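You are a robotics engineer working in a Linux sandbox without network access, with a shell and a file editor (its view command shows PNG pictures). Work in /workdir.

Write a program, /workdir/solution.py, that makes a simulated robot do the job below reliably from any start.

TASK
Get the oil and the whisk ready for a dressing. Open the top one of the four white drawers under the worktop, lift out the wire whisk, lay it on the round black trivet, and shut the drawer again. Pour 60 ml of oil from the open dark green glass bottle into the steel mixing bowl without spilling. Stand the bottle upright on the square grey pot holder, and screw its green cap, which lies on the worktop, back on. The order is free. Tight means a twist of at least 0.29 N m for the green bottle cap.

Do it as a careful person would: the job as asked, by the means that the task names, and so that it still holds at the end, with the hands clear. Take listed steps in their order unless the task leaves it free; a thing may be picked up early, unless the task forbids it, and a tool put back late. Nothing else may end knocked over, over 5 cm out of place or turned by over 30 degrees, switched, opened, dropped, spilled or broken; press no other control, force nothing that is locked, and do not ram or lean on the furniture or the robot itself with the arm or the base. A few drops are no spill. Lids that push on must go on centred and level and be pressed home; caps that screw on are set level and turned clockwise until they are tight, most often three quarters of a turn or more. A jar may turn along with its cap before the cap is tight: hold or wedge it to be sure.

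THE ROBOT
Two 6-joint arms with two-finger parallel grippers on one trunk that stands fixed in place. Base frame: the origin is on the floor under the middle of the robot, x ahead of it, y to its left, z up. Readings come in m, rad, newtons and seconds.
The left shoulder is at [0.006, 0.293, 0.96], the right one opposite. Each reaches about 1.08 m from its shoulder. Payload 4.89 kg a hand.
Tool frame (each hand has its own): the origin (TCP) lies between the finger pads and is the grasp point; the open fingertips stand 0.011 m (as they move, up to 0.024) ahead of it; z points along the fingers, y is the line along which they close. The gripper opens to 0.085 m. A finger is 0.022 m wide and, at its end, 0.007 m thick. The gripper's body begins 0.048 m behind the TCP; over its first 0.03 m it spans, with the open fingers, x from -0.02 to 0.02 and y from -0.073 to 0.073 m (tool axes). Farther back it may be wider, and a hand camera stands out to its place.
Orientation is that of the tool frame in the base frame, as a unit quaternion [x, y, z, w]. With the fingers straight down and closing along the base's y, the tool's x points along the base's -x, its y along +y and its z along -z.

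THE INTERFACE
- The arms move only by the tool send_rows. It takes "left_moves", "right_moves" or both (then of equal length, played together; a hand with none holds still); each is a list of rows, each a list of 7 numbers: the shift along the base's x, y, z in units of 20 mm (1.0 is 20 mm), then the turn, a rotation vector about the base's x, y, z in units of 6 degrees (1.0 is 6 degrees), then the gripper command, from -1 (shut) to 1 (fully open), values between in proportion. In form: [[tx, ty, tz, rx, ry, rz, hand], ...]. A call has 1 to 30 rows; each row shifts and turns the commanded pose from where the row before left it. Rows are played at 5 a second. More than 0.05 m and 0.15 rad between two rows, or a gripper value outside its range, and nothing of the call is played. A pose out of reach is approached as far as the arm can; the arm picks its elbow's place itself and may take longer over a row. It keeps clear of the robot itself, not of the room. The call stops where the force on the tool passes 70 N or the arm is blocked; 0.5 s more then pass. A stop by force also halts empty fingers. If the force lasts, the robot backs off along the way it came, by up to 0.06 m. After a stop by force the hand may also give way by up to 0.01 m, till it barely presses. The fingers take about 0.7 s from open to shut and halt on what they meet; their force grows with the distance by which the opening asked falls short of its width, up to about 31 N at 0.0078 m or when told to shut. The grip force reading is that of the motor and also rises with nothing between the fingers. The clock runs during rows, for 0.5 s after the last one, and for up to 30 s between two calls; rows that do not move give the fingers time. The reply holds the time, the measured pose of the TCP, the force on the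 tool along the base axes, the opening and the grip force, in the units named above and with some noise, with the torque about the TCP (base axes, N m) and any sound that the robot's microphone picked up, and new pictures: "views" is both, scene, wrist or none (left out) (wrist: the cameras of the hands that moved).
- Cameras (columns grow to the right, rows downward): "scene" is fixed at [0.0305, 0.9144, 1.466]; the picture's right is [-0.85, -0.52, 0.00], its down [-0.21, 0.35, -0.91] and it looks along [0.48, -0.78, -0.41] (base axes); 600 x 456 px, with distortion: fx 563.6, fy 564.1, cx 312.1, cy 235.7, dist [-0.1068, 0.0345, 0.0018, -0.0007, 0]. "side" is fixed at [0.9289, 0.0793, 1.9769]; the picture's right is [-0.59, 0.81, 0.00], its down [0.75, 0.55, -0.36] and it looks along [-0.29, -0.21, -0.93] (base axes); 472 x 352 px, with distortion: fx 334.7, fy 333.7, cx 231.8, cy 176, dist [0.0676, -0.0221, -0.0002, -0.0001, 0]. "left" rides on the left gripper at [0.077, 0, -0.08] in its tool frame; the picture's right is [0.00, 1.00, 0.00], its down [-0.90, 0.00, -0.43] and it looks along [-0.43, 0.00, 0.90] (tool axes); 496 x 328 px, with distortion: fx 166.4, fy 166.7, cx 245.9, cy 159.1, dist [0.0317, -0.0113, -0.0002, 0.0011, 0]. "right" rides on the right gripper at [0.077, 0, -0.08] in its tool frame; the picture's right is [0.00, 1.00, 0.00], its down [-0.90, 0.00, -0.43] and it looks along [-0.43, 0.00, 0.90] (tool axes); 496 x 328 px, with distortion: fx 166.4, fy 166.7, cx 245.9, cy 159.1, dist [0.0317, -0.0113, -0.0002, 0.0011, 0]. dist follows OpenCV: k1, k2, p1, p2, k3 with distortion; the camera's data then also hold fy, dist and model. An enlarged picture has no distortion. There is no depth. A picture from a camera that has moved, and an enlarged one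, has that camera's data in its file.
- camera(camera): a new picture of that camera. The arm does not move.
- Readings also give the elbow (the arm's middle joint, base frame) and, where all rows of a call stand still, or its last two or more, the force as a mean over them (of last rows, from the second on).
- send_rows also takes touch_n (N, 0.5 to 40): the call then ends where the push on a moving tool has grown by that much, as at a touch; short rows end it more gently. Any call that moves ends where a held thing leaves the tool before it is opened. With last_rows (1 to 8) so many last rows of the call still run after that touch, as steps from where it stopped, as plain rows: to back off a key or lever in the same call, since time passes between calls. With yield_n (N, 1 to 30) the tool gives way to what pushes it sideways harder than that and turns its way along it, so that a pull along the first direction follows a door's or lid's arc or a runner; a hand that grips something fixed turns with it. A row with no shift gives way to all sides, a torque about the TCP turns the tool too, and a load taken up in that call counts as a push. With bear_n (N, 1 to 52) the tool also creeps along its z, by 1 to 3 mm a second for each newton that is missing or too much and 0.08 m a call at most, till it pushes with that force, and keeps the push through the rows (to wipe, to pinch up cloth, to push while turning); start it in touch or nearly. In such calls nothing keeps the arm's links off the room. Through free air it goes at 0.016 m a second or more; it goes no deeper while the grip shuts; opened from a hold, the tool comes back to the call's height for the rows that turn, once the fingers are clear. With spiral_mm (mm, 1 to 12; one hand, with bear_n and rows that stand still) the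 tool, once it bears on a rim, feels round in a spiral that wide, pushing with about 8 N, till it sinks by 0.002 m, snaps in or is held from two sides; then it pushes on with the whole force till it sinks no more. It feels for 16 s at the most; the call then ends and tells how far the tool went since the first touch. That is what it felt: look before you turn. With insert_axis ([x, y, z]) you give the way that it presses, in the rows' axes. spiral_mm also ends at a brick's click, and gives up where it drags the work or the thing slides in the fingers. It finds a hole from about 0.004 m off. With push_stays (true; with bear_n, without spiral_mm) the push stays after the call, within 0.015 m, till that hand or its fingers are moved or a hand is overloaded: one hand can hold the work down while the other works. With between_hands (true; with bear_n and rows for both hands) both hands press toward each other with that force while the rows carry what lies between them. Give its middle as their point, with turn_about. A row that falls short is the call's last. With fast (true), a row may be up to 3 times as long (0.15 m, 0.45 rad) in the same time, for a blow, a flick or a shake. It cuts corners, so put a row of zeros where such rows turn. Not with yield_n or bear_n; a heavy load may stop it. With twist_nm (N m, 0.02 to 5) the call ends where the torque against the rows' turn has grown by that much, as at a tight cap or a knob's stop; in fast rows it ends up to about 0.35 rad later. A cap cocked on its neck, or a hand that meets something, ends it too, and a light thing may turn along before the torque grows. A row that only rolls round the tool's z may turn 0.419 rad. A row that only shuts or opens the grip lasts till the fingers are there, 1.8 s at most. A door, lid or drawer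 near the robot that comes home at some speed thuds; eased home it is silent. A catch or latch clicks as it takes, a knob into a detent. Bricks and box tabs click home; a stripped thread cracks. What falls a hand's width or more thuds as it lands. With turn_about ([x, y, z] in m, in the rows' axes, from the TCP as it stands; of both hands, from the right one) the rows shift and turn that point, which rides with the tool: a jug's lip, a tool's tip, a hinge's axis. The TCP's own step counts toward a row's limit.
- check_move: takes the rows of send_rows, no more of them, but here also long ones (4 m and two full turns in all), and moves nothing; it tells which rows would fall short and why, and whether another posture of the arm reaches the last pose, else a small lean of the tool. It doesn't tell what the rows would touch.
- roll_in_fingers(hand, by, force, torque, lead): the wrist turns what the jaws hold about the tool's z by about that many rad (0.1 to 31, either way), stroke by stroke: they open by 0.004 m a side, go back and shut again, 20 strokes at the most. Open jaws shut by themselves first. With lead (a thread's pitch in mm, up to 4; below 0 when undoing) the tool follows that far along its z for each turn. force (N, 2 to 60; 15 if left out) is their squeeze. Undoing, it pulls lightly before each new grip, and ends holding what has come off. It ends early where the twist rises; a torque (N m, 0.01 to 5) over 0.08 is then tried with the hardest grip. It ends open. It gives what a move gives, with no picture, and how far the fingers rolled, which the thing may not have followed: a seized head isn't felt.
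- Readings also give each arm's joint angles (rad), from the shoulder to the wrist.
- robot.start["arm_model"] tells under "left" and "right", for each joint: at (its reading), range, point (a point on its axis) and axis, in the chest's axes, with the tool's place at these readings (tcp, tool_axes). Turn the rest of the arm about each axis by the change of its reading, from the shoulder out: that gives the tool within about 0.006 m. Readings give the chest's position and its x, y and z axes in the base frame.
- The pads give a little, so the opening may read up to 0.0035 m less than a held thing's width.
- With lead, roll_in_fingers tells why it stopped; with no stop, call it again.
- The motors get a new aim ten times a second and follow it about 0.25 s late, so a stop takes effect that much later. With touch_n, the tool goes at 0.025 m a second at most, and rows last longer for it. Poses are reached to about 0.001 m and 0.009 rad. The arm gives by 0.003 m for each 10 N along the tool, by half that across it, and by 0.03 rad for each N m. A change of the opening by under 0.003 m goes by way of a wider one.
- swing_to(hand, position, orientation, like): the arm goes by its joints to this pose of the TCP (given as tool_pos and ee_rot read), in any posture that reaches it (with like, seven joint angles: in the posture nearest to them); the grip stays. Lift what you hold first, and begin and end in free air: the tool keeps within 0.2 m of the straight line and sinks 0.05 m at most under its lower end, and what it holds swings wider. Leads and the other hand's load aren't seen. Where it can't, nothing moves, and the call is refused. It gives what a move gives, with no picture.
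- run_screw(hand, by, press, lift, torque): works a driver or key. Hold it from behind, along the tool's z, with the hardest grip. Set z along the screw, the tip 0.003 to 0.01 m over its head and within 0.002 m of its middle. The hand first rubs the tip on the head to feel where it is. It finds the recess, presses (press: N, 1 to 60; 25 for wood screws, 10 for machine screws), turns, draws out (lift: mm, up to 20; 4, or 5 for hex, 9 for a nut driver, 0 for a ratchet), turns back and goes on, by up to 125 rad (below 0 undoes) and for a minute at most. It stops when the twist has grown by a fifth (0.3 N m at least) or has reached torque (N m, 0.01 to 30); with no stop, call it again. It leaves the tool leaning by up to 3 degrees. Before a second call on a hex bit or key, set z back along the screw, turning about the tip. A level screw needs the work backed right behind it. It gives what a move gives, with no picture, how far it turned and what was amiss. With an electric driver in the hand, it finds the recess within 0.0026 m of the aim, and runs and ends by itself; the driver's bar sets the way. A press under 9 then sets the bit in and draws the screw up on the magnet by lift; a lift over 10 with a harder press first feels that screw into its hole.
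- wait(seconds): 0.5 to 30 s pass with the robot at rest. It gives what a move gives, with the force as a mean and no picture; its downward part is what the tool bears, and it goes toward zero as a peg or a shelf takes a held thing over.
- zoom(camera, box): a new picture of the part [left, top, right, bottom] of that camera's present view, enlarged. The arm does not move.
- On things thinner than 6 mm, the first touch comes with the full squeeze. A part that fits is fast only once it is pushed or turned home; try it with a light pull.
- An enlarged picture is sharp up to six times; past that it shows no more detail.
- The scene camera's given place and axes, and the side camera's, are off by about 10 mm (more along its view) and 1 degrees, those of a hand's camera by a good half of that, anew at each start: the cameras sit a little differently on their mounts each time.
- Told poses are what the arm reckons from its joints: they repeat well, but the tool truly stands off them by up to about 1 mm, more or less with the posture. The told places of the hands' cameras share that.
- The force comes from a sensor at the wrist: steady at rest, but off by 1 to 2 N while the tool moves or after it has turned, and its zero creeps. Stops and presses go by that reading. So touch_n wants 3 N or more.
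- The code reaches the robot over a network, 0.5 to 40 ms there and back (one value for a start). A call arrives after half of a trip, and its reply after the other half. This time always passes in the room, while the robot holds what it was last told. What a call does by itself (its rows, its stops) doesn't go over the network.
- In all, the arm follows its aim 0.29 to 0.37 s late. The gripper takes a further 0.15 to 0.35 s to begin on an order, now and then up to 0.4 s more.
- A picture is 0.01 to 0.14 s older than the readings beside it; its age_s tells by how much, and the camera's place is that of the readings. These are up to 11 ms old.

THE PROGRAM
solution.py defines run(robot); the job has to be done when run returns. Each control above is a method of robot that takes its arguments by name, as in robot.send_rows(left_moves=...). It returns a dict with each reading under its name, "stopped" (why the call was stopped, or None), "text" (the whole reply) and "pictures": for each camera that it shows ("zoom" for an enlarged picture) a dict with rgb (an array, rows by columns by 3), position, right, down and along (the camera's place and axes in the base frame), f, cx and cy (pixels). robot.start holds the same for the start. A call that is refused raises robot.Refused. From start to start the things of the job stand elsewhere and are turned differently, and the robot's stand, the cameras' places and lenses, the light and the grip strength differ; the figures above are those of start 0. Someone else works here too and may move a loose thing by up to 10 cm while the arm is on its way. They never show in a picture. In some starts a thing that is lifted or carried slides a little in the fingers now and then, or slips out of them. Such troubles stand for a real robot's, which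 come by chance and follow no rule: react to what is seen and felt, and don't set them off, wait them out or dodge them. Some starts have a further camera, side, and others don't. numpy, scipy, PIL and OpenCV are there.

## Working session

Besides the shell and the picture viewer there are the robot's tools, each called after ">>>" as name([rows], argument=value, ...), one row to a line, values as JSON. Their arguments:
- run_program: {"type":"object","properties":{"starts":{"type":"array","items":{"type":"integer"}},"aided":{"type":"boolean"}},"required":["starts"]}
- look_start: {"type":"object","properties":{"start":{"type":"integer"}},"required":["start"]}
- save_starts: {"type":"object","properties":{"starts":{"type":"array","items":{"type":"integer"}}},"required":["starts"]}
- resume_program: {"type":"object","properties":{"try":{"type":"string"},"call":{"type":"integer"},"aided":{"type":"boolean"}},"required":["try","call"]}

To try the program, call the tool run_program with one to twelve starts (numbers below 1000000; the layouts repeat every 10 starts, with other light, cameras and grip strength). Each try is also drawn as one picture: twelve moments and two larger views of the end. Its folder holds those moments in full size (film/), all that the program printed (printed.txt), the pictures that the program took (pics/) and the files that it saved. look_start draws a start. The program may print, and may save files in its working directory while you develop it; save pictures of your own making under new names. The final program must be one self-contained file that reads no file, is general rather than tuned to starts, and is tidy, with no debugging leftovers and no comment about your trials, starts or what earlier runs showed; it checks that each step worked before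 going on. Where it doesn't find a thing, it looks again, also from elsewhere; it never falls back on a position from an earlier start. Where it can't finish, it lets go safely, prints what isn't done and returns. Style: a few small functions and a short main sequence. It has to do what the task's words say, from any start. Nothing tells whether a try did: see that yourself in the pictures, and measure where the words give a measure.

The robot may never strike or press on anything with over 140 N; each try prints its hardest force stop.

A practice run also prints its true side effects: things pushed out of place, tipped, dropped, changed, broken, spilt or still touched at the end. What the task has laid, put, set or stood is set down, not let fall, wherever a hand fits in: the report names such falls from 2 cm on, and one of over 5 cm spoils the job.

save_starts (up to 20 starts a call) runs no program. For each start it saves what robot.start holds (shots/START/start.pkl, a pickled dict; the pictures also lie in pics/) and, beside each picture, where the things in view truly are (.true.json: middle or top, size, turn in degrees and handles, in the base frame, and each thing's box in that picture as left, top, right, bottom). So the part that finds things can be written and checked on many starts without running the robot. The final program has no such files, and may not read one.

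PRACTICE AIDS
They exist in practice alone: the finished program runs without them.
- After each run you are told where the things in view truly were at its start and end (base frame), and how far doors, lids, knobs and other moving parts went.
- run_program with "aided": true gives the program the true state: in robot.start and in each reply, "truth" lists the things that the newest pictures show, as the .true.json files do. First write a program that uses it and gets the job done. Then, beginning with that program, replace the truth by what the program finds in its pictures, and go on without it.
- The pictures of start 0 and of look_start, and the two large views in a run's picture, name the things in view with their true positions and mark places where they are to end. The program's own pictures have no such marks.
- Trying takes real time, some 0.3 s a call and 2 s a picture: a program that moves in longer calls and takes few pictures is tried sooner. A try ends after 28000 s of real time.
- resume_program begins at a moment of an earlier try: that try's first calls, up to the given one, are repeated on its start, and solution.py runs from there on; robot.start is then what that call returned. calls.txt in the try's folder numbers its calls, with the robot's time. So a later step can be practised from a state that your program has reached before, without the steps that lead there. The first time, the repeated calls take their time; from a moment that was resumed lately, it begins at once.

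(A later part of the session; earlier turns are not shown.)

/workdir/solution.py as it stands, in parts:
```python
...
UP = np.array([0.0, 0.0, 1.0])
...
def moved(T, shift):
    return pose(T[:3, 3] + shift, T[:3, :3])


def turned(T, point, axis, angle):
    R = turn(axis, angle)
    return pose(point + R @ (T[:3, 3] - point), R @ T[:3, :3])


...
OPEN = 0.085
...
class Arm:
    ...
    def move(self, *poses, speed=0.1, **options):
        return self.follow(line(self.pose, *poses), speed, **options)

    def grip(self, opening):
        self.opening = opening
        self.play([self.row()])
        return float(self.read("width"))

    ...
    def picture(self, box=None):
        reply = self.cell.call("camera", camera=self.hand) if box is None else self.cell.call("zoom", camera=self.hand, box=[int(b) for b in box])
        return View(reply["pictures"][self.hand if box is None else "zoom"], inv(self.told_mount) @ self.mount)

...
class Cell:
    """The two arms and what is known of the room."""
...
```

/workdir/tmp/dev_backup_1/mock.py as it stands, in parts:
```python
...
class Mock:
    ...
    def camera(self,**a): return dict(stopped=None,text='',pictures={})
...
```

View /workdir/tmp/a.png

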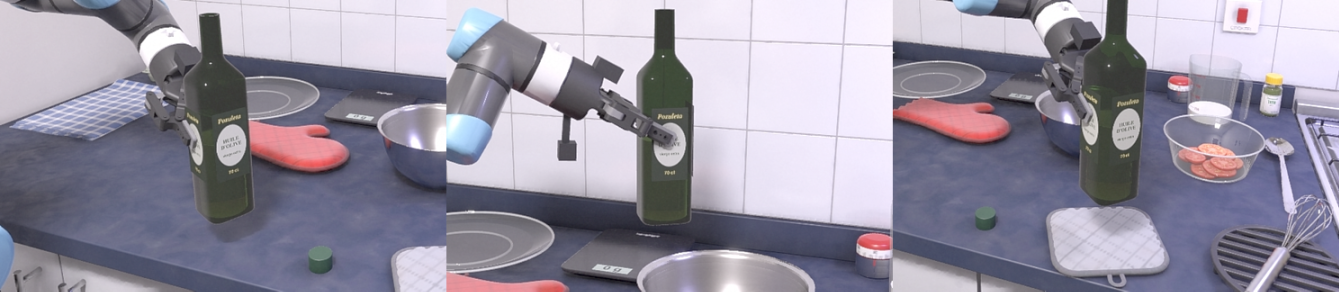

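```bash
cd /workdir/dev; cat ../tmp/mocks2000.txt | wc -l; grep -v "Done\." ../tmp/mocks2000.txt | cut -c1-170; cat > e8.py <<'EOF'


def run(robot):
    robot.start["pictures"] = {h: robot.camera(camera=h)["pictures"][h] for h in ("left", "right")}
    cell = Cell(robot)
    arm = cell.arms[0]
    arm.opening = 0
    G = arm.pose
    arm.picture()
    for dz, tilt in ((0.012, 0), (0.035, 0), (0.06, 0), (0.01, 0.12), (0.01, -0.12)):
        arm.grip(OPEN); arm.move(moved(turned(G, G[:3, 3], G[:3, 1], tilt), dz * UP)); arm.grip(0); arm.picture()
    arm.grip(OPEN); arm.move(G); arm.grip(0)
    arm.move(moved(G, 0.1 * UP)); arm.picture()
    arm.move(moved(turned(G, G[:3, 3], UP, 0.6), [0.2, 0.05, 0.15])); arm.picture()
EOF
cp ../solution.py ../tmp/sol_b.py; ./mk e8; ./pl $(cd ../runs; ls -d 01[56]*) | sed 's/[0-9.]*mm //g; s/ n[0-9]* c[0-9.]*//; s/_start/ /; s/|[0-9]*s //g; s/ @\(.\)/@/g'
```

```text
100
moved trivet 0.19 -0.14|pour_oil: no arm can take the bottle|cap_bottle: no arm can take the bottle|stand_bottle: no arm can take the bottle|Not done: 60 ml of oil in the
moved trivet 0.21 -0.12|pour_oil: no arm can pour into the bowl|Not done: 60 ml of oil in the bowl|2002 sim 243 cpu 15|
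moved bottle 0.18 0.44|pour_oil: no arm can take the bottle|cap_bottle: no arm can take the bottle|stand_bottle: no arm can take the bottle|Not done: 60 ml of oil in the 
moved bottle 0.14 0.36|move_whisk: no arm can take the whisk|Not done: whisk on the trivet|2018 sim 243 cpu 14|
moved pot holder 0.2 0.12|pour_oil: no arm can take the bottle|cap_bottle: no arm can take the bottle|stand_bottle: no arm can take the bottle|Not done: 60 ml of oil in t
moved pot holder 0.1 0.07|cap_bottle: the left arm finds no clear way|stand_bottle: the right arm finds no clear way|Not done: cap screwed tight, bottle on the pot holder
moved trivet 0.13 -0.14|pour_oil: no arm can take the bottle|cap_bottle: no arm can take the bottle|stand_bottle: no arm can take the bottle|Not done: 60 ml of oil in the
moved trivet 0.23 -0.13|pour_oil: no arm can pour into the bowl|Not done: 60 ml of oil in the bowl|2052 sim 249 cpu 22|
moved bottle 0.26 0.51|pour_oil: no arm can take the bottle|cap_bottle: no arm can take the bottle|stand_bottle: no arm can take the bottle|Not done: 60 ml of oil in the 
moved bottle 0.26 0.36|pour_oil: no arm can pour into the bowl|Not done: 60 ml of oil in the bowl|2062 sim 248 cpu 24|
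moved bowl 0.5 0.21|pour_oil: no arm can pour into the bowl|Not done: 60 ml of oil in the bowl|2080 sim 208 cpu 7|
moved bowl 0.52 0.14|pour_oil: no arm can pour into the bowl|Not done: 60 ml of oil in the bowl|2082 sim 242 cpu 17|
moved pot holder 0.14 0.07|pour_oil: no arm can pour into the bowl|Not done: 60 ml of oil in the bowl|2092 sim 246 cpu 21|
015 70 15@9.5 27@8.8 30@8.2 32@8.3 33@8.5 34@8.8 38@9.1 37@9.0 44@9.3 50@9.2 51@9.1 54@9.3 60@9.4 60 60 60
015 71 
015 72 15@9.1 17@8.5 21@8.7 28@8.7 29@8.5 31@8.8 37@9.0 38@8.7 42@9.0 50@9.0 50@8.8 50@9.1 50@9.5 55@9.8 60@9.7 60 60 60
015 73 15@9.5 19@8.8 22@9.0 25@9.1 36@9.2 34@8.7 33@9.1 35@9.4 47@9.6 44@9.0 47@9.4 55@9.5 52 52 52 52@0.3 52@0.7 52@1.0 52@1.4 52@1.8 52@2.1 52@2.5 52@2.8 52@3.2 52@3.5 52@3.8 52@4.2 52@4.5 52@4.9 52@5.2 52@5.6 52@6.0 52@6.3 52@6.7 52@7.0 52@7.3 52@7.7 52@8.0 52@8.4 52@8.8 52@9.1 52@9.5 54@9.8 54@0.0 63@0.3 61 61 61
015 74 15@9.8 15@9.2 27@9.5 31@9.0 35@9.0 36@9.0 41@9.2 43@9.1 46@9.3 48@9.4 48@9.6 54@0.0 56@9.9 60@0.1 59 59 59
015 75 15@9.5 15@8.8 29@9.2 36@8.6 36@8.3 38@8.7 37@8.9 38@9.2 45@9.5 51@9.4 53@9.3 59@9.5 59 59 59
015 76 15@2.6 27@2.0 26@1.5 29@1.9 30@2.0 32@2.3 39@2.5 45@2.3 48@2.2 51@2.3 52@2.5 57@2.7 60 60 60
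015 77 15@9.5 15@8.8 20@9.2 29@9.2 34@8.9 36@8.9 43@9.1 46@8.9 47@9.0 49@9.3 53@9.5 56@9.6 57@9.7 60@0.0 65 65 65
015 78 15@9.5 20@8.8 20@8.8 22@9.2 27@9.4 34@9.3 38@9.2 43@9.1 43@9.1 46@9.5 50@9.6 53@9.6 53@9.8 55@0.1 61@0.3 61 61 60
015 79 15@9.5 25@8.8 29@8.5 32@8.5 33@8.7 34@8.9 35@9.2 40@9.5 48@9.4 50@9.2 52@9.4 54@9.6 59@9.8 64 64 63
016 71 15@9.1 15@8.5 19@8.8 29@8.9 37@8.5 38@8.2 38@8.5 39@8.8 38@9.1 47@9.4 54@9.2 55@8.9 57@9.2 57 57 58
016 80 26@9.5 37@9.0 38@8.6 41@8.9 45@9.1 48@9.1 48@9.3 51@9.6 59@9.8 62 62 62
016 81 15@9.5 15@8.8 16@9.2 23@9.5 29@9.2 36@9.1 37@8.8 37@9.1 38@9.4 41@9.7 49@9.8 51@9.5 52@9.7 55@0.0 57@0.1 60 60 60
016 82 15@9.5 23@8.8 39@8.7 36@8.1 36@8.5 36@8.7 37@9.1 43@9.3 45@9.2 46@9.4 55@9.7 60 60 60
016 83 15@9.5 34@8.8 38@8.2 42@8.2 43@8.3 43@8.5 45@8.9 50@9.1 54@9.0 55@9.1 57@9.3 60 60 60
016 84 15@9.5 22@8.8 29@8.6 32@8.4 32@8.6 34@8.9 38@9.1 42@9.0 45@9.1 49@9.2 51@9.3 52@9.5 56@9.7 58@9.8 61 60 60
016 85 
016 86 15@9.5 24@8.8 29@8.5 29@8.5 32@8.8 32@9.0 35@9.3 42@9.5 44@9.2 52@9.4 51@9.2 53@9.5 54@9.7 57@0.0 62 62 62
016 87 15@9.5 16@8.8 26@9.1 31@8.7 33@8.7 34@8.8 36@9.1 40@9.2 44@9.3 47@9.3 50@9.4 52@9.5 54@9.7 58@9.9 63 63 63
016 88 15@9.8 17@9.2 24@9.4 26@9.3 30@9.5 35@9.5 36@9.5 38@9.8 44@0.0 46@9.8 50@0.1 53@0.1 57@0.2 56 56 57
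016 89 15@9.8 30@9.2 33@8.6 32@8.8 33@9.1 34@9.4 40@9.7 42@9.5 48@9.7 50@9.6 51@9.8 52@0.1 55@0.4 62@0.5 69 69 70
016 92 15@9.5 15@8.8 18@9.2 24@9.3 30@9.2 37@9.1 35@8.9 38@9.2 41@9.3 46@9.4 50@9.4 52@9.4 53@9.6 53@9.9 60@0.3 61 61 61
```

>>> resume_program(try="016_start85", call=90)

```text
start 85: the program ran to its end; ended at 158 s after 30 calls; force stops 0; side effects: olive oil is still touched; picture: runs/017_start85/film.png
truly, at the start (base frame, m): top worktop drawer middle [0.895, 0.192, 0.746], slid to 0.0 (shut 0.0, open 0.475); trivet middle [0.928, -0.02, 0.879], turned -50.0 degrees; olive oil bottle middle [0.488, 0.374, 1.016], turned 16.0 degrees; steel mixing bowl middle [0.876, 0.413, 0.922], turned -25.0 degrees; pot holder middle [0.741, 0.129, 0.876], turned 159.0 degrees
truly, at the end (base frame, m): top worktop drawer middle [0.895, 0.192, 0.746], slid to 0.0 (shut 0.0, open 0.475); whisk middle [0.952, -0.012, 0.913], turned 19.0 degrees; trivet middle [0.928, -0.02, 0.879], turned -50.0 degrees; olive oil bottle middle [0.694, 0.427, 1.165], turned 51.0 degrees; steel mixing bowl middle [0.876, 0.413, 0.922], turned -25.0 degrees; pot holder middle [0.741, 0.129, 0.876], turned 159.0 degrees; green bottle cap middle [0.594, 0.255, 0.881], turned -45.0 degrees; oven glove middle [0.669, 0.656, 0.884], turned -54.0 degrees; kitchen scale tare button middle [0.89, 0.671, 0.889], slid to -0.0 (shut 0.0, open 0.002)
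truly, parts that move: top worktop drawer slides from 0 (shut) to 475 (open) mm: 0 at the start, 0 to 458.7 on the way, 0 at the end; second worktop drawer slides from 0 (shut) to 475 (open) mm: 0 at the start, 0 to 0 on the way, 0 at the end; oven temperature dial turns from 0 (shut) to 280 (open) degrees: 0 at the start, 0 to 0 on the way, 0 at the end; third worktop drawer slides from 0 (shut) to 475 (open) mm: 0 at the start, 0 to 0 on the way, 0 at the end; oven timer dial turns from 0 (shut) to 300 (open) degrees: 0 at the start, 0 to 0 on the way, 0 at the end; kitchen scale tare button slides from 0 (shut) to 2 (open) mm: -0 at the start, -0 to -0 on the way, -0 at the end
```

```bash
cd /workdir/dev; ./mk; wc -l *.py; cat mk; cat oil.py
```

```text
   202 arm.py
    55 bottle0.py
   113 cap.py
   116 cell.py
    41 counter.py
    20 d1.py
    12 d2.py
    12 d3.py
    30 dbg.py
   171 drawer.py
    19 drawer0.py
    32 e2.py
    29 e3.py
    49 e4.py
    16 e6.py
    37 e7.py
    14 e8.py
     9 ed.py
    17 errs.py
    98 fit.py
    95 kin.py
   140 lib.py
    32 main0.py
    14 mkdata.py
    14 mkw.py
    31 mock.py
    69 mock2.py
    98 motion.py
    21 mount.py
   214 oil.py
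     1 stubs.py
    42 survey.py
     3 t.py
    32 t2.py
     9 t3.py
    16 t4.py
   115 things.py
    72 view.py
  2110 total
#!/bin/bash
cd /workdir/dev; cat $(for p in $(cat parts.txt) dbg ${@:-main0}; do echo $p.py; done) > ../solution.py


BOTTLE_BALLS = np.array([[0, 0, z, r] for z, r in [(0.01, 0.048), (0.04, 0.042), (0.075, 0.042), (0.115, 0.042), (0.155, 0.042), (0.19, 0.042), (0.245, 0.018), (0.278, 0.018)]])
BODY_GRIPS = [tool_pose(0.125 * UP - 0.009 * heading(azimuth), azimuth, 0.5) for azimuth in np.radians(range(0, 360, 90))]
NECK_GRIPS = [tool_pose(0.255 * UP - 0.008 * heading(azimuth), azimuth, pitch) for azimuth in np.radians(range(0, 360, 10)) for pitch in (0.1, 0.5, 0.9)]
HIGH_HOLD = 0.15
WANTED, POISED = 60.0, 80.0
POOL_RADIUS, POOL_FLOOR, POOL_FLARE, POOL_ML = 0.046, 0.0023, 1.3, 9600
DEPTHS = np.arange(-0.005, 0.02, 0.0001)


def level_back(G, distance):
    return moved(G, -distance * unit(G[:3, 2] * [1, 1, 0]))


def bottle_ease(arm, G):
    """A hand that is rolled too far can't come round with the bottle upright."""
    if not ik(arm.hand, G)[0, 5] < 1.5:
        return -1.0
    return arm.ease([level_back(G, 0.075), G, moved(G, 0.05 * UP)], ignore=["bottle", "pot holder"], load=NO_LOAD, opening=OPEN)


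def reach_bottle(cell, arm, grip):
    """Come up to the bottle in stages, looking at it each time; give the rest of the way in."""
    for distance in (0.15, 0.075):
        stage = level_back(cell.places[BOTTLE] @ grip, distance)
        if distance < 0.1 or arm.ease([stage]) > 0.01:
            arm.go(stage)
            cell.confirm(BOTTLE)
    return [level_back(cell.places[BOTTLE] @ grip, distance) for distance in (0.075, 0)]


def check_hold(cell, arm):
    """See with the other camera how far the bottle has slid down in the fingers, and allow for it."""
    B = arm.pose @ inv(arm.hold)
    shape = lambda shift: [placed(B, part) + shift for part in BOTTLE.parts]
    if arm.other.sees(placed(B, BOTTLE.corners)):
        region = placed(B, BOTTLE.corners) + solid((0.03, -0.08), (0.03, 0.02))[:, None]
        view = arm.other.look(region)
        marks = BOTTLE.marks(view, cell.front, region)
        starts = (search([view], [marks], shape, -drop * UP, [0.002, 0.002, 0.004])[0] for drop in np.linspace(0, 0.06, 5))
        shift, share = max((fit([view], shape, start, [0.002, 0.002, 0.004]) for start in starts), key=lambda f: f[1] + f[0][2])
        log("hold", shift, round(share, 2), B[2, 3] + shift[2], truth(cell).get('olive oil bottle', {}).get('foot_top_z'))
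        if share > 0.4:
            rise = pose(-shift * UP)
            arm.hold, arm.origin = rise @ arm.hold, list(rise @ arm.origin)
            arm.load = carried(arm.hold, BOTTLE_BALLS)


def take_bottle(cell, arms, grips):
    B = cell.locate(BOTTLE)
    arm, grip = best(((merit(bottle_ease(arm, B @ grip), 0.04), arm, grip) for arm in arms for grip in grips), "take the bottle")
    way_in, arm.hold = reach_bottle(cell, arm, grip), grip
    arm.seize("bottle", way_in, (0.064, 0.076) if grip[2, 3] < 0.2 else (0.023, 0.033), [moved(way_in[-1], 0.05 * UP)], carried(grip, BOTTLE_BALLS))
    check_hold(cell, arm)
    arm.move(arm.origin[-1])
    return arm


def put_bottle(cell, arm, suits):
    """Stand the held bottle on the pot holder, near its middle, turned as suits the next step."""
    middle, spots = cell.locate(HOLDER)[:3, 3], [np.zeros(3), *ring(0.012, 0, count=8), *ring(0.024, 0, count=8)]
    stands = ((standing(*(middle + spot)[:2], yaw, WORKTOP + HOLDER_HEIGHT), norm(spot)) for spot in spots for yaw in np.radians(range(0, 360, 10)))
    stands = ranked((merit(bottle_ease(arm, B @ arm.hold), 0.03, 40 * off), B) for B, off in stands)
    suited = filter(score_of, ((score * max(0, suits(B)), B) for score, B in stands))
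    B, = best(list(islice(suited, 12)) or stands, "stand the bottle on the pot holder")
    arm.go(moved(B @ arm.hold, 0.05 * UP), upright=True)
    cell.confirm(HOLDER, cell.free)
    check_hold(cell, arm)
    arm.move(moved(B @ arm.hold, 0.04 * UP))
    arm.set_down(B @ arm.hold)
    arm.let_go()
    cell.put(BOTTLE, B)
    arm.park()


def tilted(bowl, hold, towards, twist, tilt):
    """The tool's pose as the bottle tips sideways about its shoulder, till its mouth is over the middle of the bowl."""
    away = max(0, 1 - (tilt / 75) ** 2)
    pivot = bowl[:3, 3] - (0.125 + 0.05 * away) * heading(towards) + (0.168 + 0.15 * away) * UP
    R = turn(heading(towards + np.pi / 2), np.radians(tilt)) @ turn(UP, towards + twist - yaw_of(hold))
    return pose(pivot - 0.182 * R[:, 2], R) @ hold


def pour_plans(cell, arm, hold=BODY_GRIPS[0]):
    for towards, twist, side in product(np.radians(range(0, 360, 10)), np.radians(range(30, 106, 15)), (-1, 1)):
        tipped = partial(tilted, cell.places[BOWL], hold, towards, side * twist)
        ease = arm.ease([tipped(tilt) for tilt in range(0, 106, 15)], ignore=["bottle"], load=carried(hold, BOTTLE_BALLS), opening=0.07)
        yield merit(ease, 0.012, 1 - np.sin(twist)), tipped


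def fetch_bottle(cell):
    """The bottle's body in a hand that can pour; if none reaches it, the bottle is first stood where one does."""
    cell.seek(BOWL, cell.free)
    pourers = [arm for arm in cell.arms if ranked(pour_plans(cell, arm))]
    if not pourers:
        raise Trouble("no arm can pour into the bowl")
    suits = lambda B: max(merit(bottle_ease(arm, B @ grip), 0.03) for arm in pourers for grip in BODY_GRIPS)
    arm = cell.holder("bottle")
    if arm in pourers and arm.hold[2, 3] < HIGH_HOLD:
        return arm
    if arm or suits(cell.locate(BOTTLE)) <= 0.002:
        direct = any(bottle_ease(arm, cell.places[BOTTLE] @ grip) > 0.005 for arm in cell.arms for grip in BODY_GRIPS)
        put_bottle(cell, arm or take_bottle(cell, cell.arms, BODY_GRIPS if direct else NECK_GRIPS), suits)
    return take_bottle(cell, pourers, BODY_GRIPS)


def watched_pours(cell, arm):
    """Ways to pour, each with poses from which the other camera sees the bowl's floor; steep views come first."""
    points, plans = placed(cell.places[BOWL], solid((0.055, 0.008), (0.11, 0.105, 0, 12))), ranked(pour_plans(cell, arm, arm.hold))
    views = ((0.5, 0.6, 0.7, 0.4), (54, 49, 60)), ((0.6, 0.7, 0.8, 0.9), (46, 43)), ((0.8, 0.9, 1.0), (41, 39, 37))
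    for view, (_, tipped) in product(views, plans[::len(plans) // 20 + 1]):
        sweep, pouring = arm.swept([tipped(tilt) for tilt in (0, 35, 65, 92)]), arm.swept([tipped(POISED), tipped(92)])
        if goals := arm.other.viewpoints(points, *view, other=sweep, screens=pouring):
            yield tipped, goals


def ready_to_pour(cell, arm):
    """Bring the bottle up to the bowl, and the other camera to where it can watch."""
    cell.seek(BOWL, ())
    for tipped, goals in watched_pours(cell, arm):
        if arm.hold[2, 3] > HIGH_HOLD:
            raise Trouble("the bottle has slid far in the fingers")
        with suppress(NoWay):
            arm.go(tipped(0), upright=True)
            check_hold(cell, arm)
            arm.other.go(*goals)
            d = arm.other.lens().eye - cell.places[BOWL][:3, 3]; log("plan watch", round(norm(d), 2), round(np.degrees(np.arcsin(d[2] / norm(d)))))
            cell.confirm(BOWL, within=0.025)
            if arm.hold[2, 3] < HIGH_HOLD:
                return tipped
    raise Trouble("the bowl can't be both reached and watched")


class Gauge:
    """Reads the oil in the bowl from how far it has climbed the wall, against a picture of the empty bowl."""

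    def __init__(self, arm, bowl):
        self.arm, self.region, self.yellowest = arm, placed(bowl, ring(0.085, 0.01)), 0.0
        view, floor = self.look(), ring(POOL_RADIUS, POOL_FLOOR, count=240)
        eye = view.eye - bowl[:3, 3]
        at_rim = floor + (eye - floor) * (0.105 - POOL_FLOOR) / (eye[2] - POOL_FLOOR)
        floor = floor[(norm(at_rim[:, :2], axis=1) < 0.102) & ~behind(view.eye, bowl[:3, 3] + floor * [1.2, 1.2, 1], *arm.screens())]
        middle, clarity = find_circles(view, bowl[:3, 3], floor, (0.014, 0.014, 0)) if len(floor) > 30 else (None, 0)
        log("zero", len(floor), clarity, *(middle - bowl[:3, 3] if clarity else ()))
        if clarity < 0.2:
            raise Trouble("the bowl's floor doesn't show")
        self.wall = middle + floor + DEPTHS[:, None, None] * (POOL_FLARE * unit(floor * [1, 1, 0]) + UP)
        self.empty = np.log(view.sample(self.wall) + 8)

    def look(self):
        return self.arm.look(self.region, blanked=False)

    def read(self):
        """Millilitres. While oil runs in, the pool is yellower and its clear edge doesn't show."""
        change = np.nan_to_num(np.log(self.look().sample(self.wall) + 8) - self.empty)
        dry = change[-30:].mean(0)
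        profile = np.median(change - dry, 1)
        wet, yellow = norm(profile, axis=1) > 0.16, np.mean(profile[:30, 1] - profile[:30, 2])
        self.yellowest = max(self.yellowest, yellow)
        depth = DEPTHS[wet].max(initial=0) + 0.0016 * (yellow > 0.7 * self.yellowest) if yellow > 0.07 else 0.0
        volume = POOL_ML * depth
        log("oil", self.arm.cell.state["time_s"], round(depth * 1000, 1), round(volume, 1), np.median(np.abs(dry - np.median(dry, 0))).round(3), round(yellow, 2))
        return volume


def trickle(cell, arm, tipped, gauge):
    """Tip the bottle by small steps, keeping the flow thin, till the bowl is about to hold what is wanted; then tip it back."""
    tilt, flow = POISED, 0.0
    while cell.poured + 3 + 0.3 * flow < WANTED and tilt < 104:
        step, before, then = np.clip(0.07 * (5 - flow), -0.6, 0.35), cell.poured, cell.state["time_s"]
        arm.play([arm.row(*difference(tipped(tilt), tipped(tilt + step)))])
        tilt, cell.poured = tilt + step, gauge.read()
        flow = (cell.poured - before) / (cell.state["time_s"] - then)
        log("tilt", round(tilt, 2), round(flow, 1))
    back = [tipped(angle) for angle in np.linspace(tilt, POISED, int((tilt - POISED) / 6) + 2)]
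    arm.play([arm.row(*difference(A, B)) for A, B in zip(back, back[1:])])
    cell.call("wait", seconds=3)
    cell.poured = np.median([gauge.read() for _ in range(3)])


def pour_oil(cell):
    if not cell.poured:
        arm = fetch_bottle(cell)
        tipped = ready_to_pour(cell, arm)
        way = [tipped(tilt) for tilt in np.linspace(0, POISED, 11)]
        arm.move(*way)
        try:
            if not cell.confirm(BOWL, within=0.025):
                raise Trouble("the bowl is hidden")
            gauge = Gauge(arm.other, cell.places[BOWL])
            for _ in range(3):
                trickle(cell, arm, tipped, gauge)
                if not 0 < cell.poured < WANTED - 7:
                    break
        finally:
            arm.move(*way[::-1])
        arm.other.park()
    if abs(cell.poured - WANTED) > 9:
        raise Trouble(f"the bowl shows about {cell.poured:.0f} ml")


def off_holder(cell):
    return norm((cell.places[HOLDER] - cell.locate(BOTTLE))[:2, 3]) > 0.038


def stand_bottle(cell):
    """On the pot holder, turned so that it can be held and capped there."""
    if cell.holder("bottle") or off_holder(cell):
        cell.seek(CAP, ())
        picks = cap_picks(cell, moved(cell.places[HOLDER], HOLDER_HEIGHT * UP))
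        put_bottle(cell, cell.holder("bottle") or take_bottle(cell, cell.arms, BODY_GRIPS), lambda B: max(map(score_of, cap_plans(B, picks)), default=0))
        if off_holder(cell):
            raise Trouble("the bottle doesn't stand on the pot holder")
```

```bash
cd /workdir/dev; cat kin.py motion.py view.py
```

```text
from contextlib import suppress
from functools import partial
from itertools import islice, product
from operator import itemgetter

import cv2
import numpy as np
from numpy.linalg import inv, norm
from scipy import ndimage
from scipy.spatial.distance import cdist
from scipy.spatial.transform import Rotation

UP = np.array([0.0, 0.0, 1.0])
SHOULDER = np.array([0.06, -0.42, 0.96])
UPPER, FORE, SIDE, WRIST, TOOL = 0.425, 0.392, 0.134, 0.100, 0.242
Q_MIN = np.array([-2.9, -1.6, 0.2, 0.45, 0.25, -3.0])
Q_MAX = np.array([2.9, 1.9, 2.6, 4.0, 2.47, 3.0])
score_of = itemgetter(0)


def unit(v):
    return np.asarray(v, float) / norm(v, axis=-1, keepdims=True)


def heading(angle):
    return np.array([np.cos(angle), np.sin(angle), 0.0])


def turn(axis, angle):
    return Rotation.from_rotvec(np.asarray(axis, float) * angle).as_matrix()


def pose(position, rotation=np.eye(3)):
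    T = np.eye(4)
    T[:3, :3], T[:3, 3] = rotation, position
    return T


def yaw_of(T):
    return np.arctan2(-T[0, 1], T[1, 1])


def tool_pose(position, azimuth, pitch):
    """The fingers point along the azimuth, pitched below the level, and close level; the camera is underneath."""
    z = heading(azimuth) * np.cos(pitch) - UP * np.sin(pitch)
    y = heading(azimuth + np.pi / 2)
    return pose(position, np.column_stack([np.cross(y, z), y, z]))


def mirrored(hand, T):
    M = np.diag([1.0, -1.0 if hand == "left" else 1.0, 1.0, 1.0])
    return M @ T @ M


def leeway(q):
    """How far postures are from a joint's end and from folding the hand into the upper arm."""
    return np.minimum(np.minimum(q - Q_MIN, Q_MAX - q).min(1), 1.1 - q[:, 2] + q[:, 3])


def ik(hand, poses):
    T = mirrored(hand, np.asarray(poses).reshape(-1, 4, 4))
    x, z = T[:, :3, 0], T[:, :3, 2]
    W = T[:, :3, 3] - TOOL * z - SHOULDER
    with np.errstate(invalid="ignore"):
        q1 = np.arctan2(W[:, 1], W[:, 0]) - np.arcsin(SIDE / np.hypot(W[:, 0], W[:, 1]))
        out = np.column_stack([np.cos(q1), np.sin(q1), 0 * q1])
        q5 = np.arccos(np.sum(z * np.cross(UP, out), 1))
        bend = np.arctan2(-np.sum(z * out, 1), -z[:, 2])
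        w = np.cos(bend)[:, None] * out - np.sin(bend)[:, None] * UP
        q6 = np.arctan2(np.sum(x * np.cross(w, z), 1), -np.sum(x * w, 1))
        r, h = np.sum((W - WRIST * w) * out, 1), (W - WRIST * w)[:, 2]
        q3 = np.arccos((r * r + h * h - UPPER ** 2 - FORE ** 2) / (2 * UPPER * FORE))
        q2 = np.arctan2(r, h) - np.arctan2(FORE * np.sin(q3), UPPER + FORE * np.cos(q3))
    q = np.column_stack([q1, q2, q3, q2 + q3 - bend, q5, q6])
    q[~(leeway(q) >= 0)] = np.nan
    return q


def fk(hand, q):
    """Tool poses, and the points along the arm from the shoulder to the wrist."""
    q1, q2, q3, q4, q5, q6 = np.atleast_2d(q).T[:, :, None]
    out = np.hstack([np.cos(q1), np.sin(q1), 0 * q1])
    side = np.cross(UP, out)
    leaning = lambda a: np.sin(a) * out + np.cos(a) * UP
    elbow = SHOULDER + UPPER * leaning(q2)
    wrist = elbow + FORE * leaning(q2 + q3)
    w = leaning(q2 + q3 - q4 + np.pi / 2)
    z = side * np.cos(q5) - leaning(q2 + q3 - q4) * np.sin(q5)
    x = np.cross(w, z) * np.sin(q6) - w * np.cos(q6)
    knuckle = wrist + SIDE * side + WRIST * w
    T = np.tile(np.eye(4), (len(out), 1, 1))
    T[:, :3] = np.stack([x, np.cross(z, x), z, knuckle + TOOL * z], 2)
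    links = np.stack([SHOULDER + 0.14 * side, elbow + 0.14 * side, elbow, wrist, wrist - 0.02 * side, wrist + SIDE * side,
                      wrist + SIDE * side - 0.02 * w, knuckle, knuckle - 0.02 * z, knuckle + 0.14 * z], 1)
    return mirrored(hand, T), links * [1, -1 if hand == "left" else 1, 1]


class Trouble(Exception):
    """A step cannot be finished."""


class NoWay(Trouble):
    """An arm finds no clear way."""


def moved(T, shift):
    return pose(T[:3, 3] + shift, T[:3, :3])


def turned(T, point, axis, angle):
    R = turn(axis, angle)
    return pose(point + R @ (T[:3, 3] - point), R @ T[:3, :3])


def backed(T, distance):
    return moved(T, -distance * T[:3, 2])


def line(*poses, step=0.01):
    """Poses along straight legs through the given ones."""
    path = [poses[0]]
    for A, B in zip(poses, poses[1:]):
        shift, spin = difference(A, B)
        n = int(max(norm(shift) / step, norm(spin) / (3 * step))) + 1
        path += [pose(A[:3, 3] + k / n * shift, turn(spin, k / n) @ A[:3, :3]) for k in range(1, n + 1)]


def difference(A, B):
    return B[:3, 3] - A[:3, 3], Rotation.from_matrix(B[:3, :3] @ A[:3, :3].T).as_rotvec()


def block(frame, low, high, radius=0.0):
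    """An obstacle: a box in a frame, its upright edges rounded off."""
    low, high = np.array(low, float), np.array(high, float)
    return frame @ pose((low + high) / 2), (high - low) / 2 - [radius, radius, 0], radius


def column(foot, radius, height):
    return block(pose(foot), [-radius, -radius, 0], [radius, radius, height], radius)


def distance_to(obstacle, points):
    frame, half, radius = obstacle
    d = np.abs((points - frame[:3, 3]) @ frame[:3, :3]) - half
    level = norm(np.maximum(d[..., :2], 0), axis=-1) + np.minimum(d[..., :2].max(-1), 0) - radius
    return np.hypot(np.maximum(level, 0), np.maximum(d[..., 2], 0)) + np.minimum(np.maximum(level, d[..., 2]), 0)


OPEN = 0.085
NO_LOAD = np.zeros((0, 4))
CAMERA = np.array([0.077, 0.0, -0.08])
LINKS = [(0, 0, 1, 0.07), (0, 1, 8, 0.06), (1, 2, 3, 0.062), (2, 3, 9, 0.045), (4, 5, 4, 0.048), (6, 7, 3, 0.048), (8, 9, 5, 0.045)]


def hand_balls(opening):
    """Balls (x, y, z, radius) that cover the camera, the palm and the fingers."""
    half, ahead = opening / 2, 0.013 * (1 - (opening / OPEN) ** 2)
    finger = [(0.036 + 0.35 * half, -0.065, 0.024), (0.016 + 0.9 * half, ahead - 0.036, 0.018), (half + 0.005, ahead - 0.014, 0.011), (half + 0.003, ahead + 0.002, 0.009)]
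    return np.array([[0.085, 0, -0.092, 0.026], [0, 0, -0.08, 0.034]] + [[0, side * y, z, r] for side in (-1, 1) for y, z, r in finger])


def paced(path, speed):
    """Poses along a path, one for each row, that gather speed and lose it gently."""
    steps = np.array([np.concatenate(difference(A, B)) for A, B in zip(path, path[1:])])
    along = np.concatenate([[0], np.cumsum(np.maximum(norm(steps[:, :3], axis=1), norm(steps[:, 3:], axis=1) / 3) + 1e-9)])
    count = int(along[-1] / (0.2 * speed)) + 2
    pace = np.minimum(np.minimum(np.arange(1, count + 1), np.arange(count, 0, -1)), 2)
    stops = [path[0]]
    for s in np.interp(np.cumsum(pace) / pace.sum() * along[-1], along, np.arange(len(path))):
        k = min(int(s), len(steps) - 1)
        stops.append(pose(path[k][:3, 3] + (s - k) * steps[k, :3], turn(steps[k, 3:], s - k) @ path[k][:3, :3]))
    return stops


def joint_path(hand, start, end, rng, spread):
    """Tool poses from one posture to another, by a random detour that is the same on the way back."""
    detour = spread ** 0.5 * (rng.normal(size=6) + 0.5 * rng.normal(size=(2, 6))) * [0.6, 0.5, 0.5, 0.5, 0.3, 0]
    vias = np.linspace(start, end, 4)[1:3] + (detour if start[0] < end[0] else detour[::-1])
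    corners = np.vstack([start, np.clip(vias, Q_MIN + 0.01, Q_MAX - 0.01), end])
    return fk(hand, np.vstack([np.linspace(a, b, int(np.abs(b - a).max() / 0.04) + 2) for a, b in zip(corners, corners[1:])]))[0]


def upright_path(hand, start, goal, rng, spread):
    """Tool poses round the shoulder to the goal, by a random detour, turning about the vertical only."""
    base = mirrored(hand, pose(SHOULDER))[:3, 3]
    a, b = (np.array([np.hypot(x, y), np.arctan2(y, x), z]) for x, y, z in (start[:3, 3] - base, goal[:3, 3] - base))
    spin = Rotation.from_matrix(turn(UP, a[1] - b[1]) @ goal[:3, :3] @ start[:3, :3].T).as_rotvec()
    if abs(spin[2]) > 0.25 and rng.random() < spread:
        spin -= 2 * np.pi * unit(spin)
    bulge = spread ** 0.5 * np.array([0.2 * rng.normal(), 0.2 * rng.normal(), 0.3 * rng.random()])
    stops = ((s, *(a + s * (b - a) + np.sin(np.pi * s) * bulge)) for s in np.linspace(0, 1, 40))
    return np.array([pose(base + r * heading(angle) + z * UP, turn(UP, angle - a[1]) @ turn(spin, s) @ start[:3, :3]) for s, r, angle, z in stops])


MOUNT = pose(CAMERA, turn([0, -1, 0], np.radians(25.5)) @ turn(UP, np.pi / 2))


class View:
    """A hand camera's picture with its model; the offset leads from the camera's told pose to its true one."""

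    def __init__(self, picture, offset=np.eye(4)):
        self.rgb = np.array(picture["rgb"], np.float32)
        axes = Rotation.from_matrix(np.column_stack([picture[k] for k in ("right", "down", "along")])).as_matrix()
        self.frame = pose(picture["position"], axes) @ offset
        self.focal = np.array([picture["f"], picture.get("fy", picture["f"])])
        self.middle = np.array([picture["cx"], picture["cy"]]) - 0.5
        self.dist = np.array(picture.get("dist", np.zeros(5)), float)

    @property
    def eye(self):
        return self.frame[:3, 3]

    @property
    def light(self):
        return np.log(self.rgb.mean(2) + 10)

    def pixels(self, points):
        local = (np.asarray(points) - self.eye) @ self.frame[:3, :3]
        x, y = np.moveaxis(local[..., :2] / np.maximum(local[..., 2:], 1e-3), -1, 0)
        k1, k2, p1, p2, k3 = self.dist
        r2 = np.minimum(x * x + y * y, 3.5)
        gain = 1 + r2 * (k1 + r2 * (k2 + r2 * k3)) + np.clip(2 * (p1 * y + p2 * x), -0.1, 0.1)
        return np.stack([x * gain + p2 * r2, y * gain + p1 * r2], -1) * self.focal + self.middle

    def shows(self, points):
        return np.isfinite(self.sample(points, self.rgb[..., 0]))

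    def blank(self, centres, radii, depth):
        """Take these balls, as far as they are nearer than the depth, out of the picture."""
        rows, columns = np.mgrid[1.5:self.rgb.shape[0]:4, 1.5:self.rgb.shape[1]:4]
        hidden = behind(self.eye, self.eye + depth * self.rays(np.dstack([columns, rows])), centres, radii)
        self.rgb[cv2.resize(np.uint8(hidden.reshape(rows.shape)), self.rgb.shape[1::-1]) > 0] = np.nan

    def rays(self, pixels):
        flat = ((np.asarray(pixels, float) - self.middle) / self.focal).reshape(-1, 1, 2)
        flat = cv2.undistortPoints(flat, np.eye(3), self.dist)[:, 0]
        return unit(np.column_stack([flat, np.ones(len(flat))])) @ self.frame[:3, :3].T

    def sample(self, points, image=None):
        """The picture's values at points in the room; NaN outside it."""
        at = self.pixels(points)
        image = self.rgb if image is None else image
        planes = [ndimage.map_coordinates(p, [at[..., 1], at[..., 0]], order=1, cval=np.nan) for p in np.moveaxis(np.atleast_3d(image), 2, 0)]
        return np.stack(planes, -1) if image.ndim == 3 else planes[0]


def grid(origin, first, second, step):
    """Points on a plane: each of the two directions comes as (vector, from, to)."""
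    a, b = (np.arange(low, high + 1e-9, step)[:, None] * np.asarray(vector, float) for vector, low, high in (first, second))
    return np.asarray(origin) + a[:, None] + b[None]


def blur(image, sigma):
    return cv2.GaussianBlur(np.asarray(image, np.float32), (0, 0), sigma)


def placed(T, points):
    return np.asarray(points) @ T[:3, :3].T + T[:3, 3]


def behind(eye, points, centres, radii):
    """Which of the points the balls hide from the eye."""
    along = np.clip(unit(points - eye) @ (centres - eye).T, 0, norm(points - eye, axis=1)[:, None])
    return np.any(np.sum((centres - eye) ** 2, 1) - along ** 2 < radii ** 2, 1)
```

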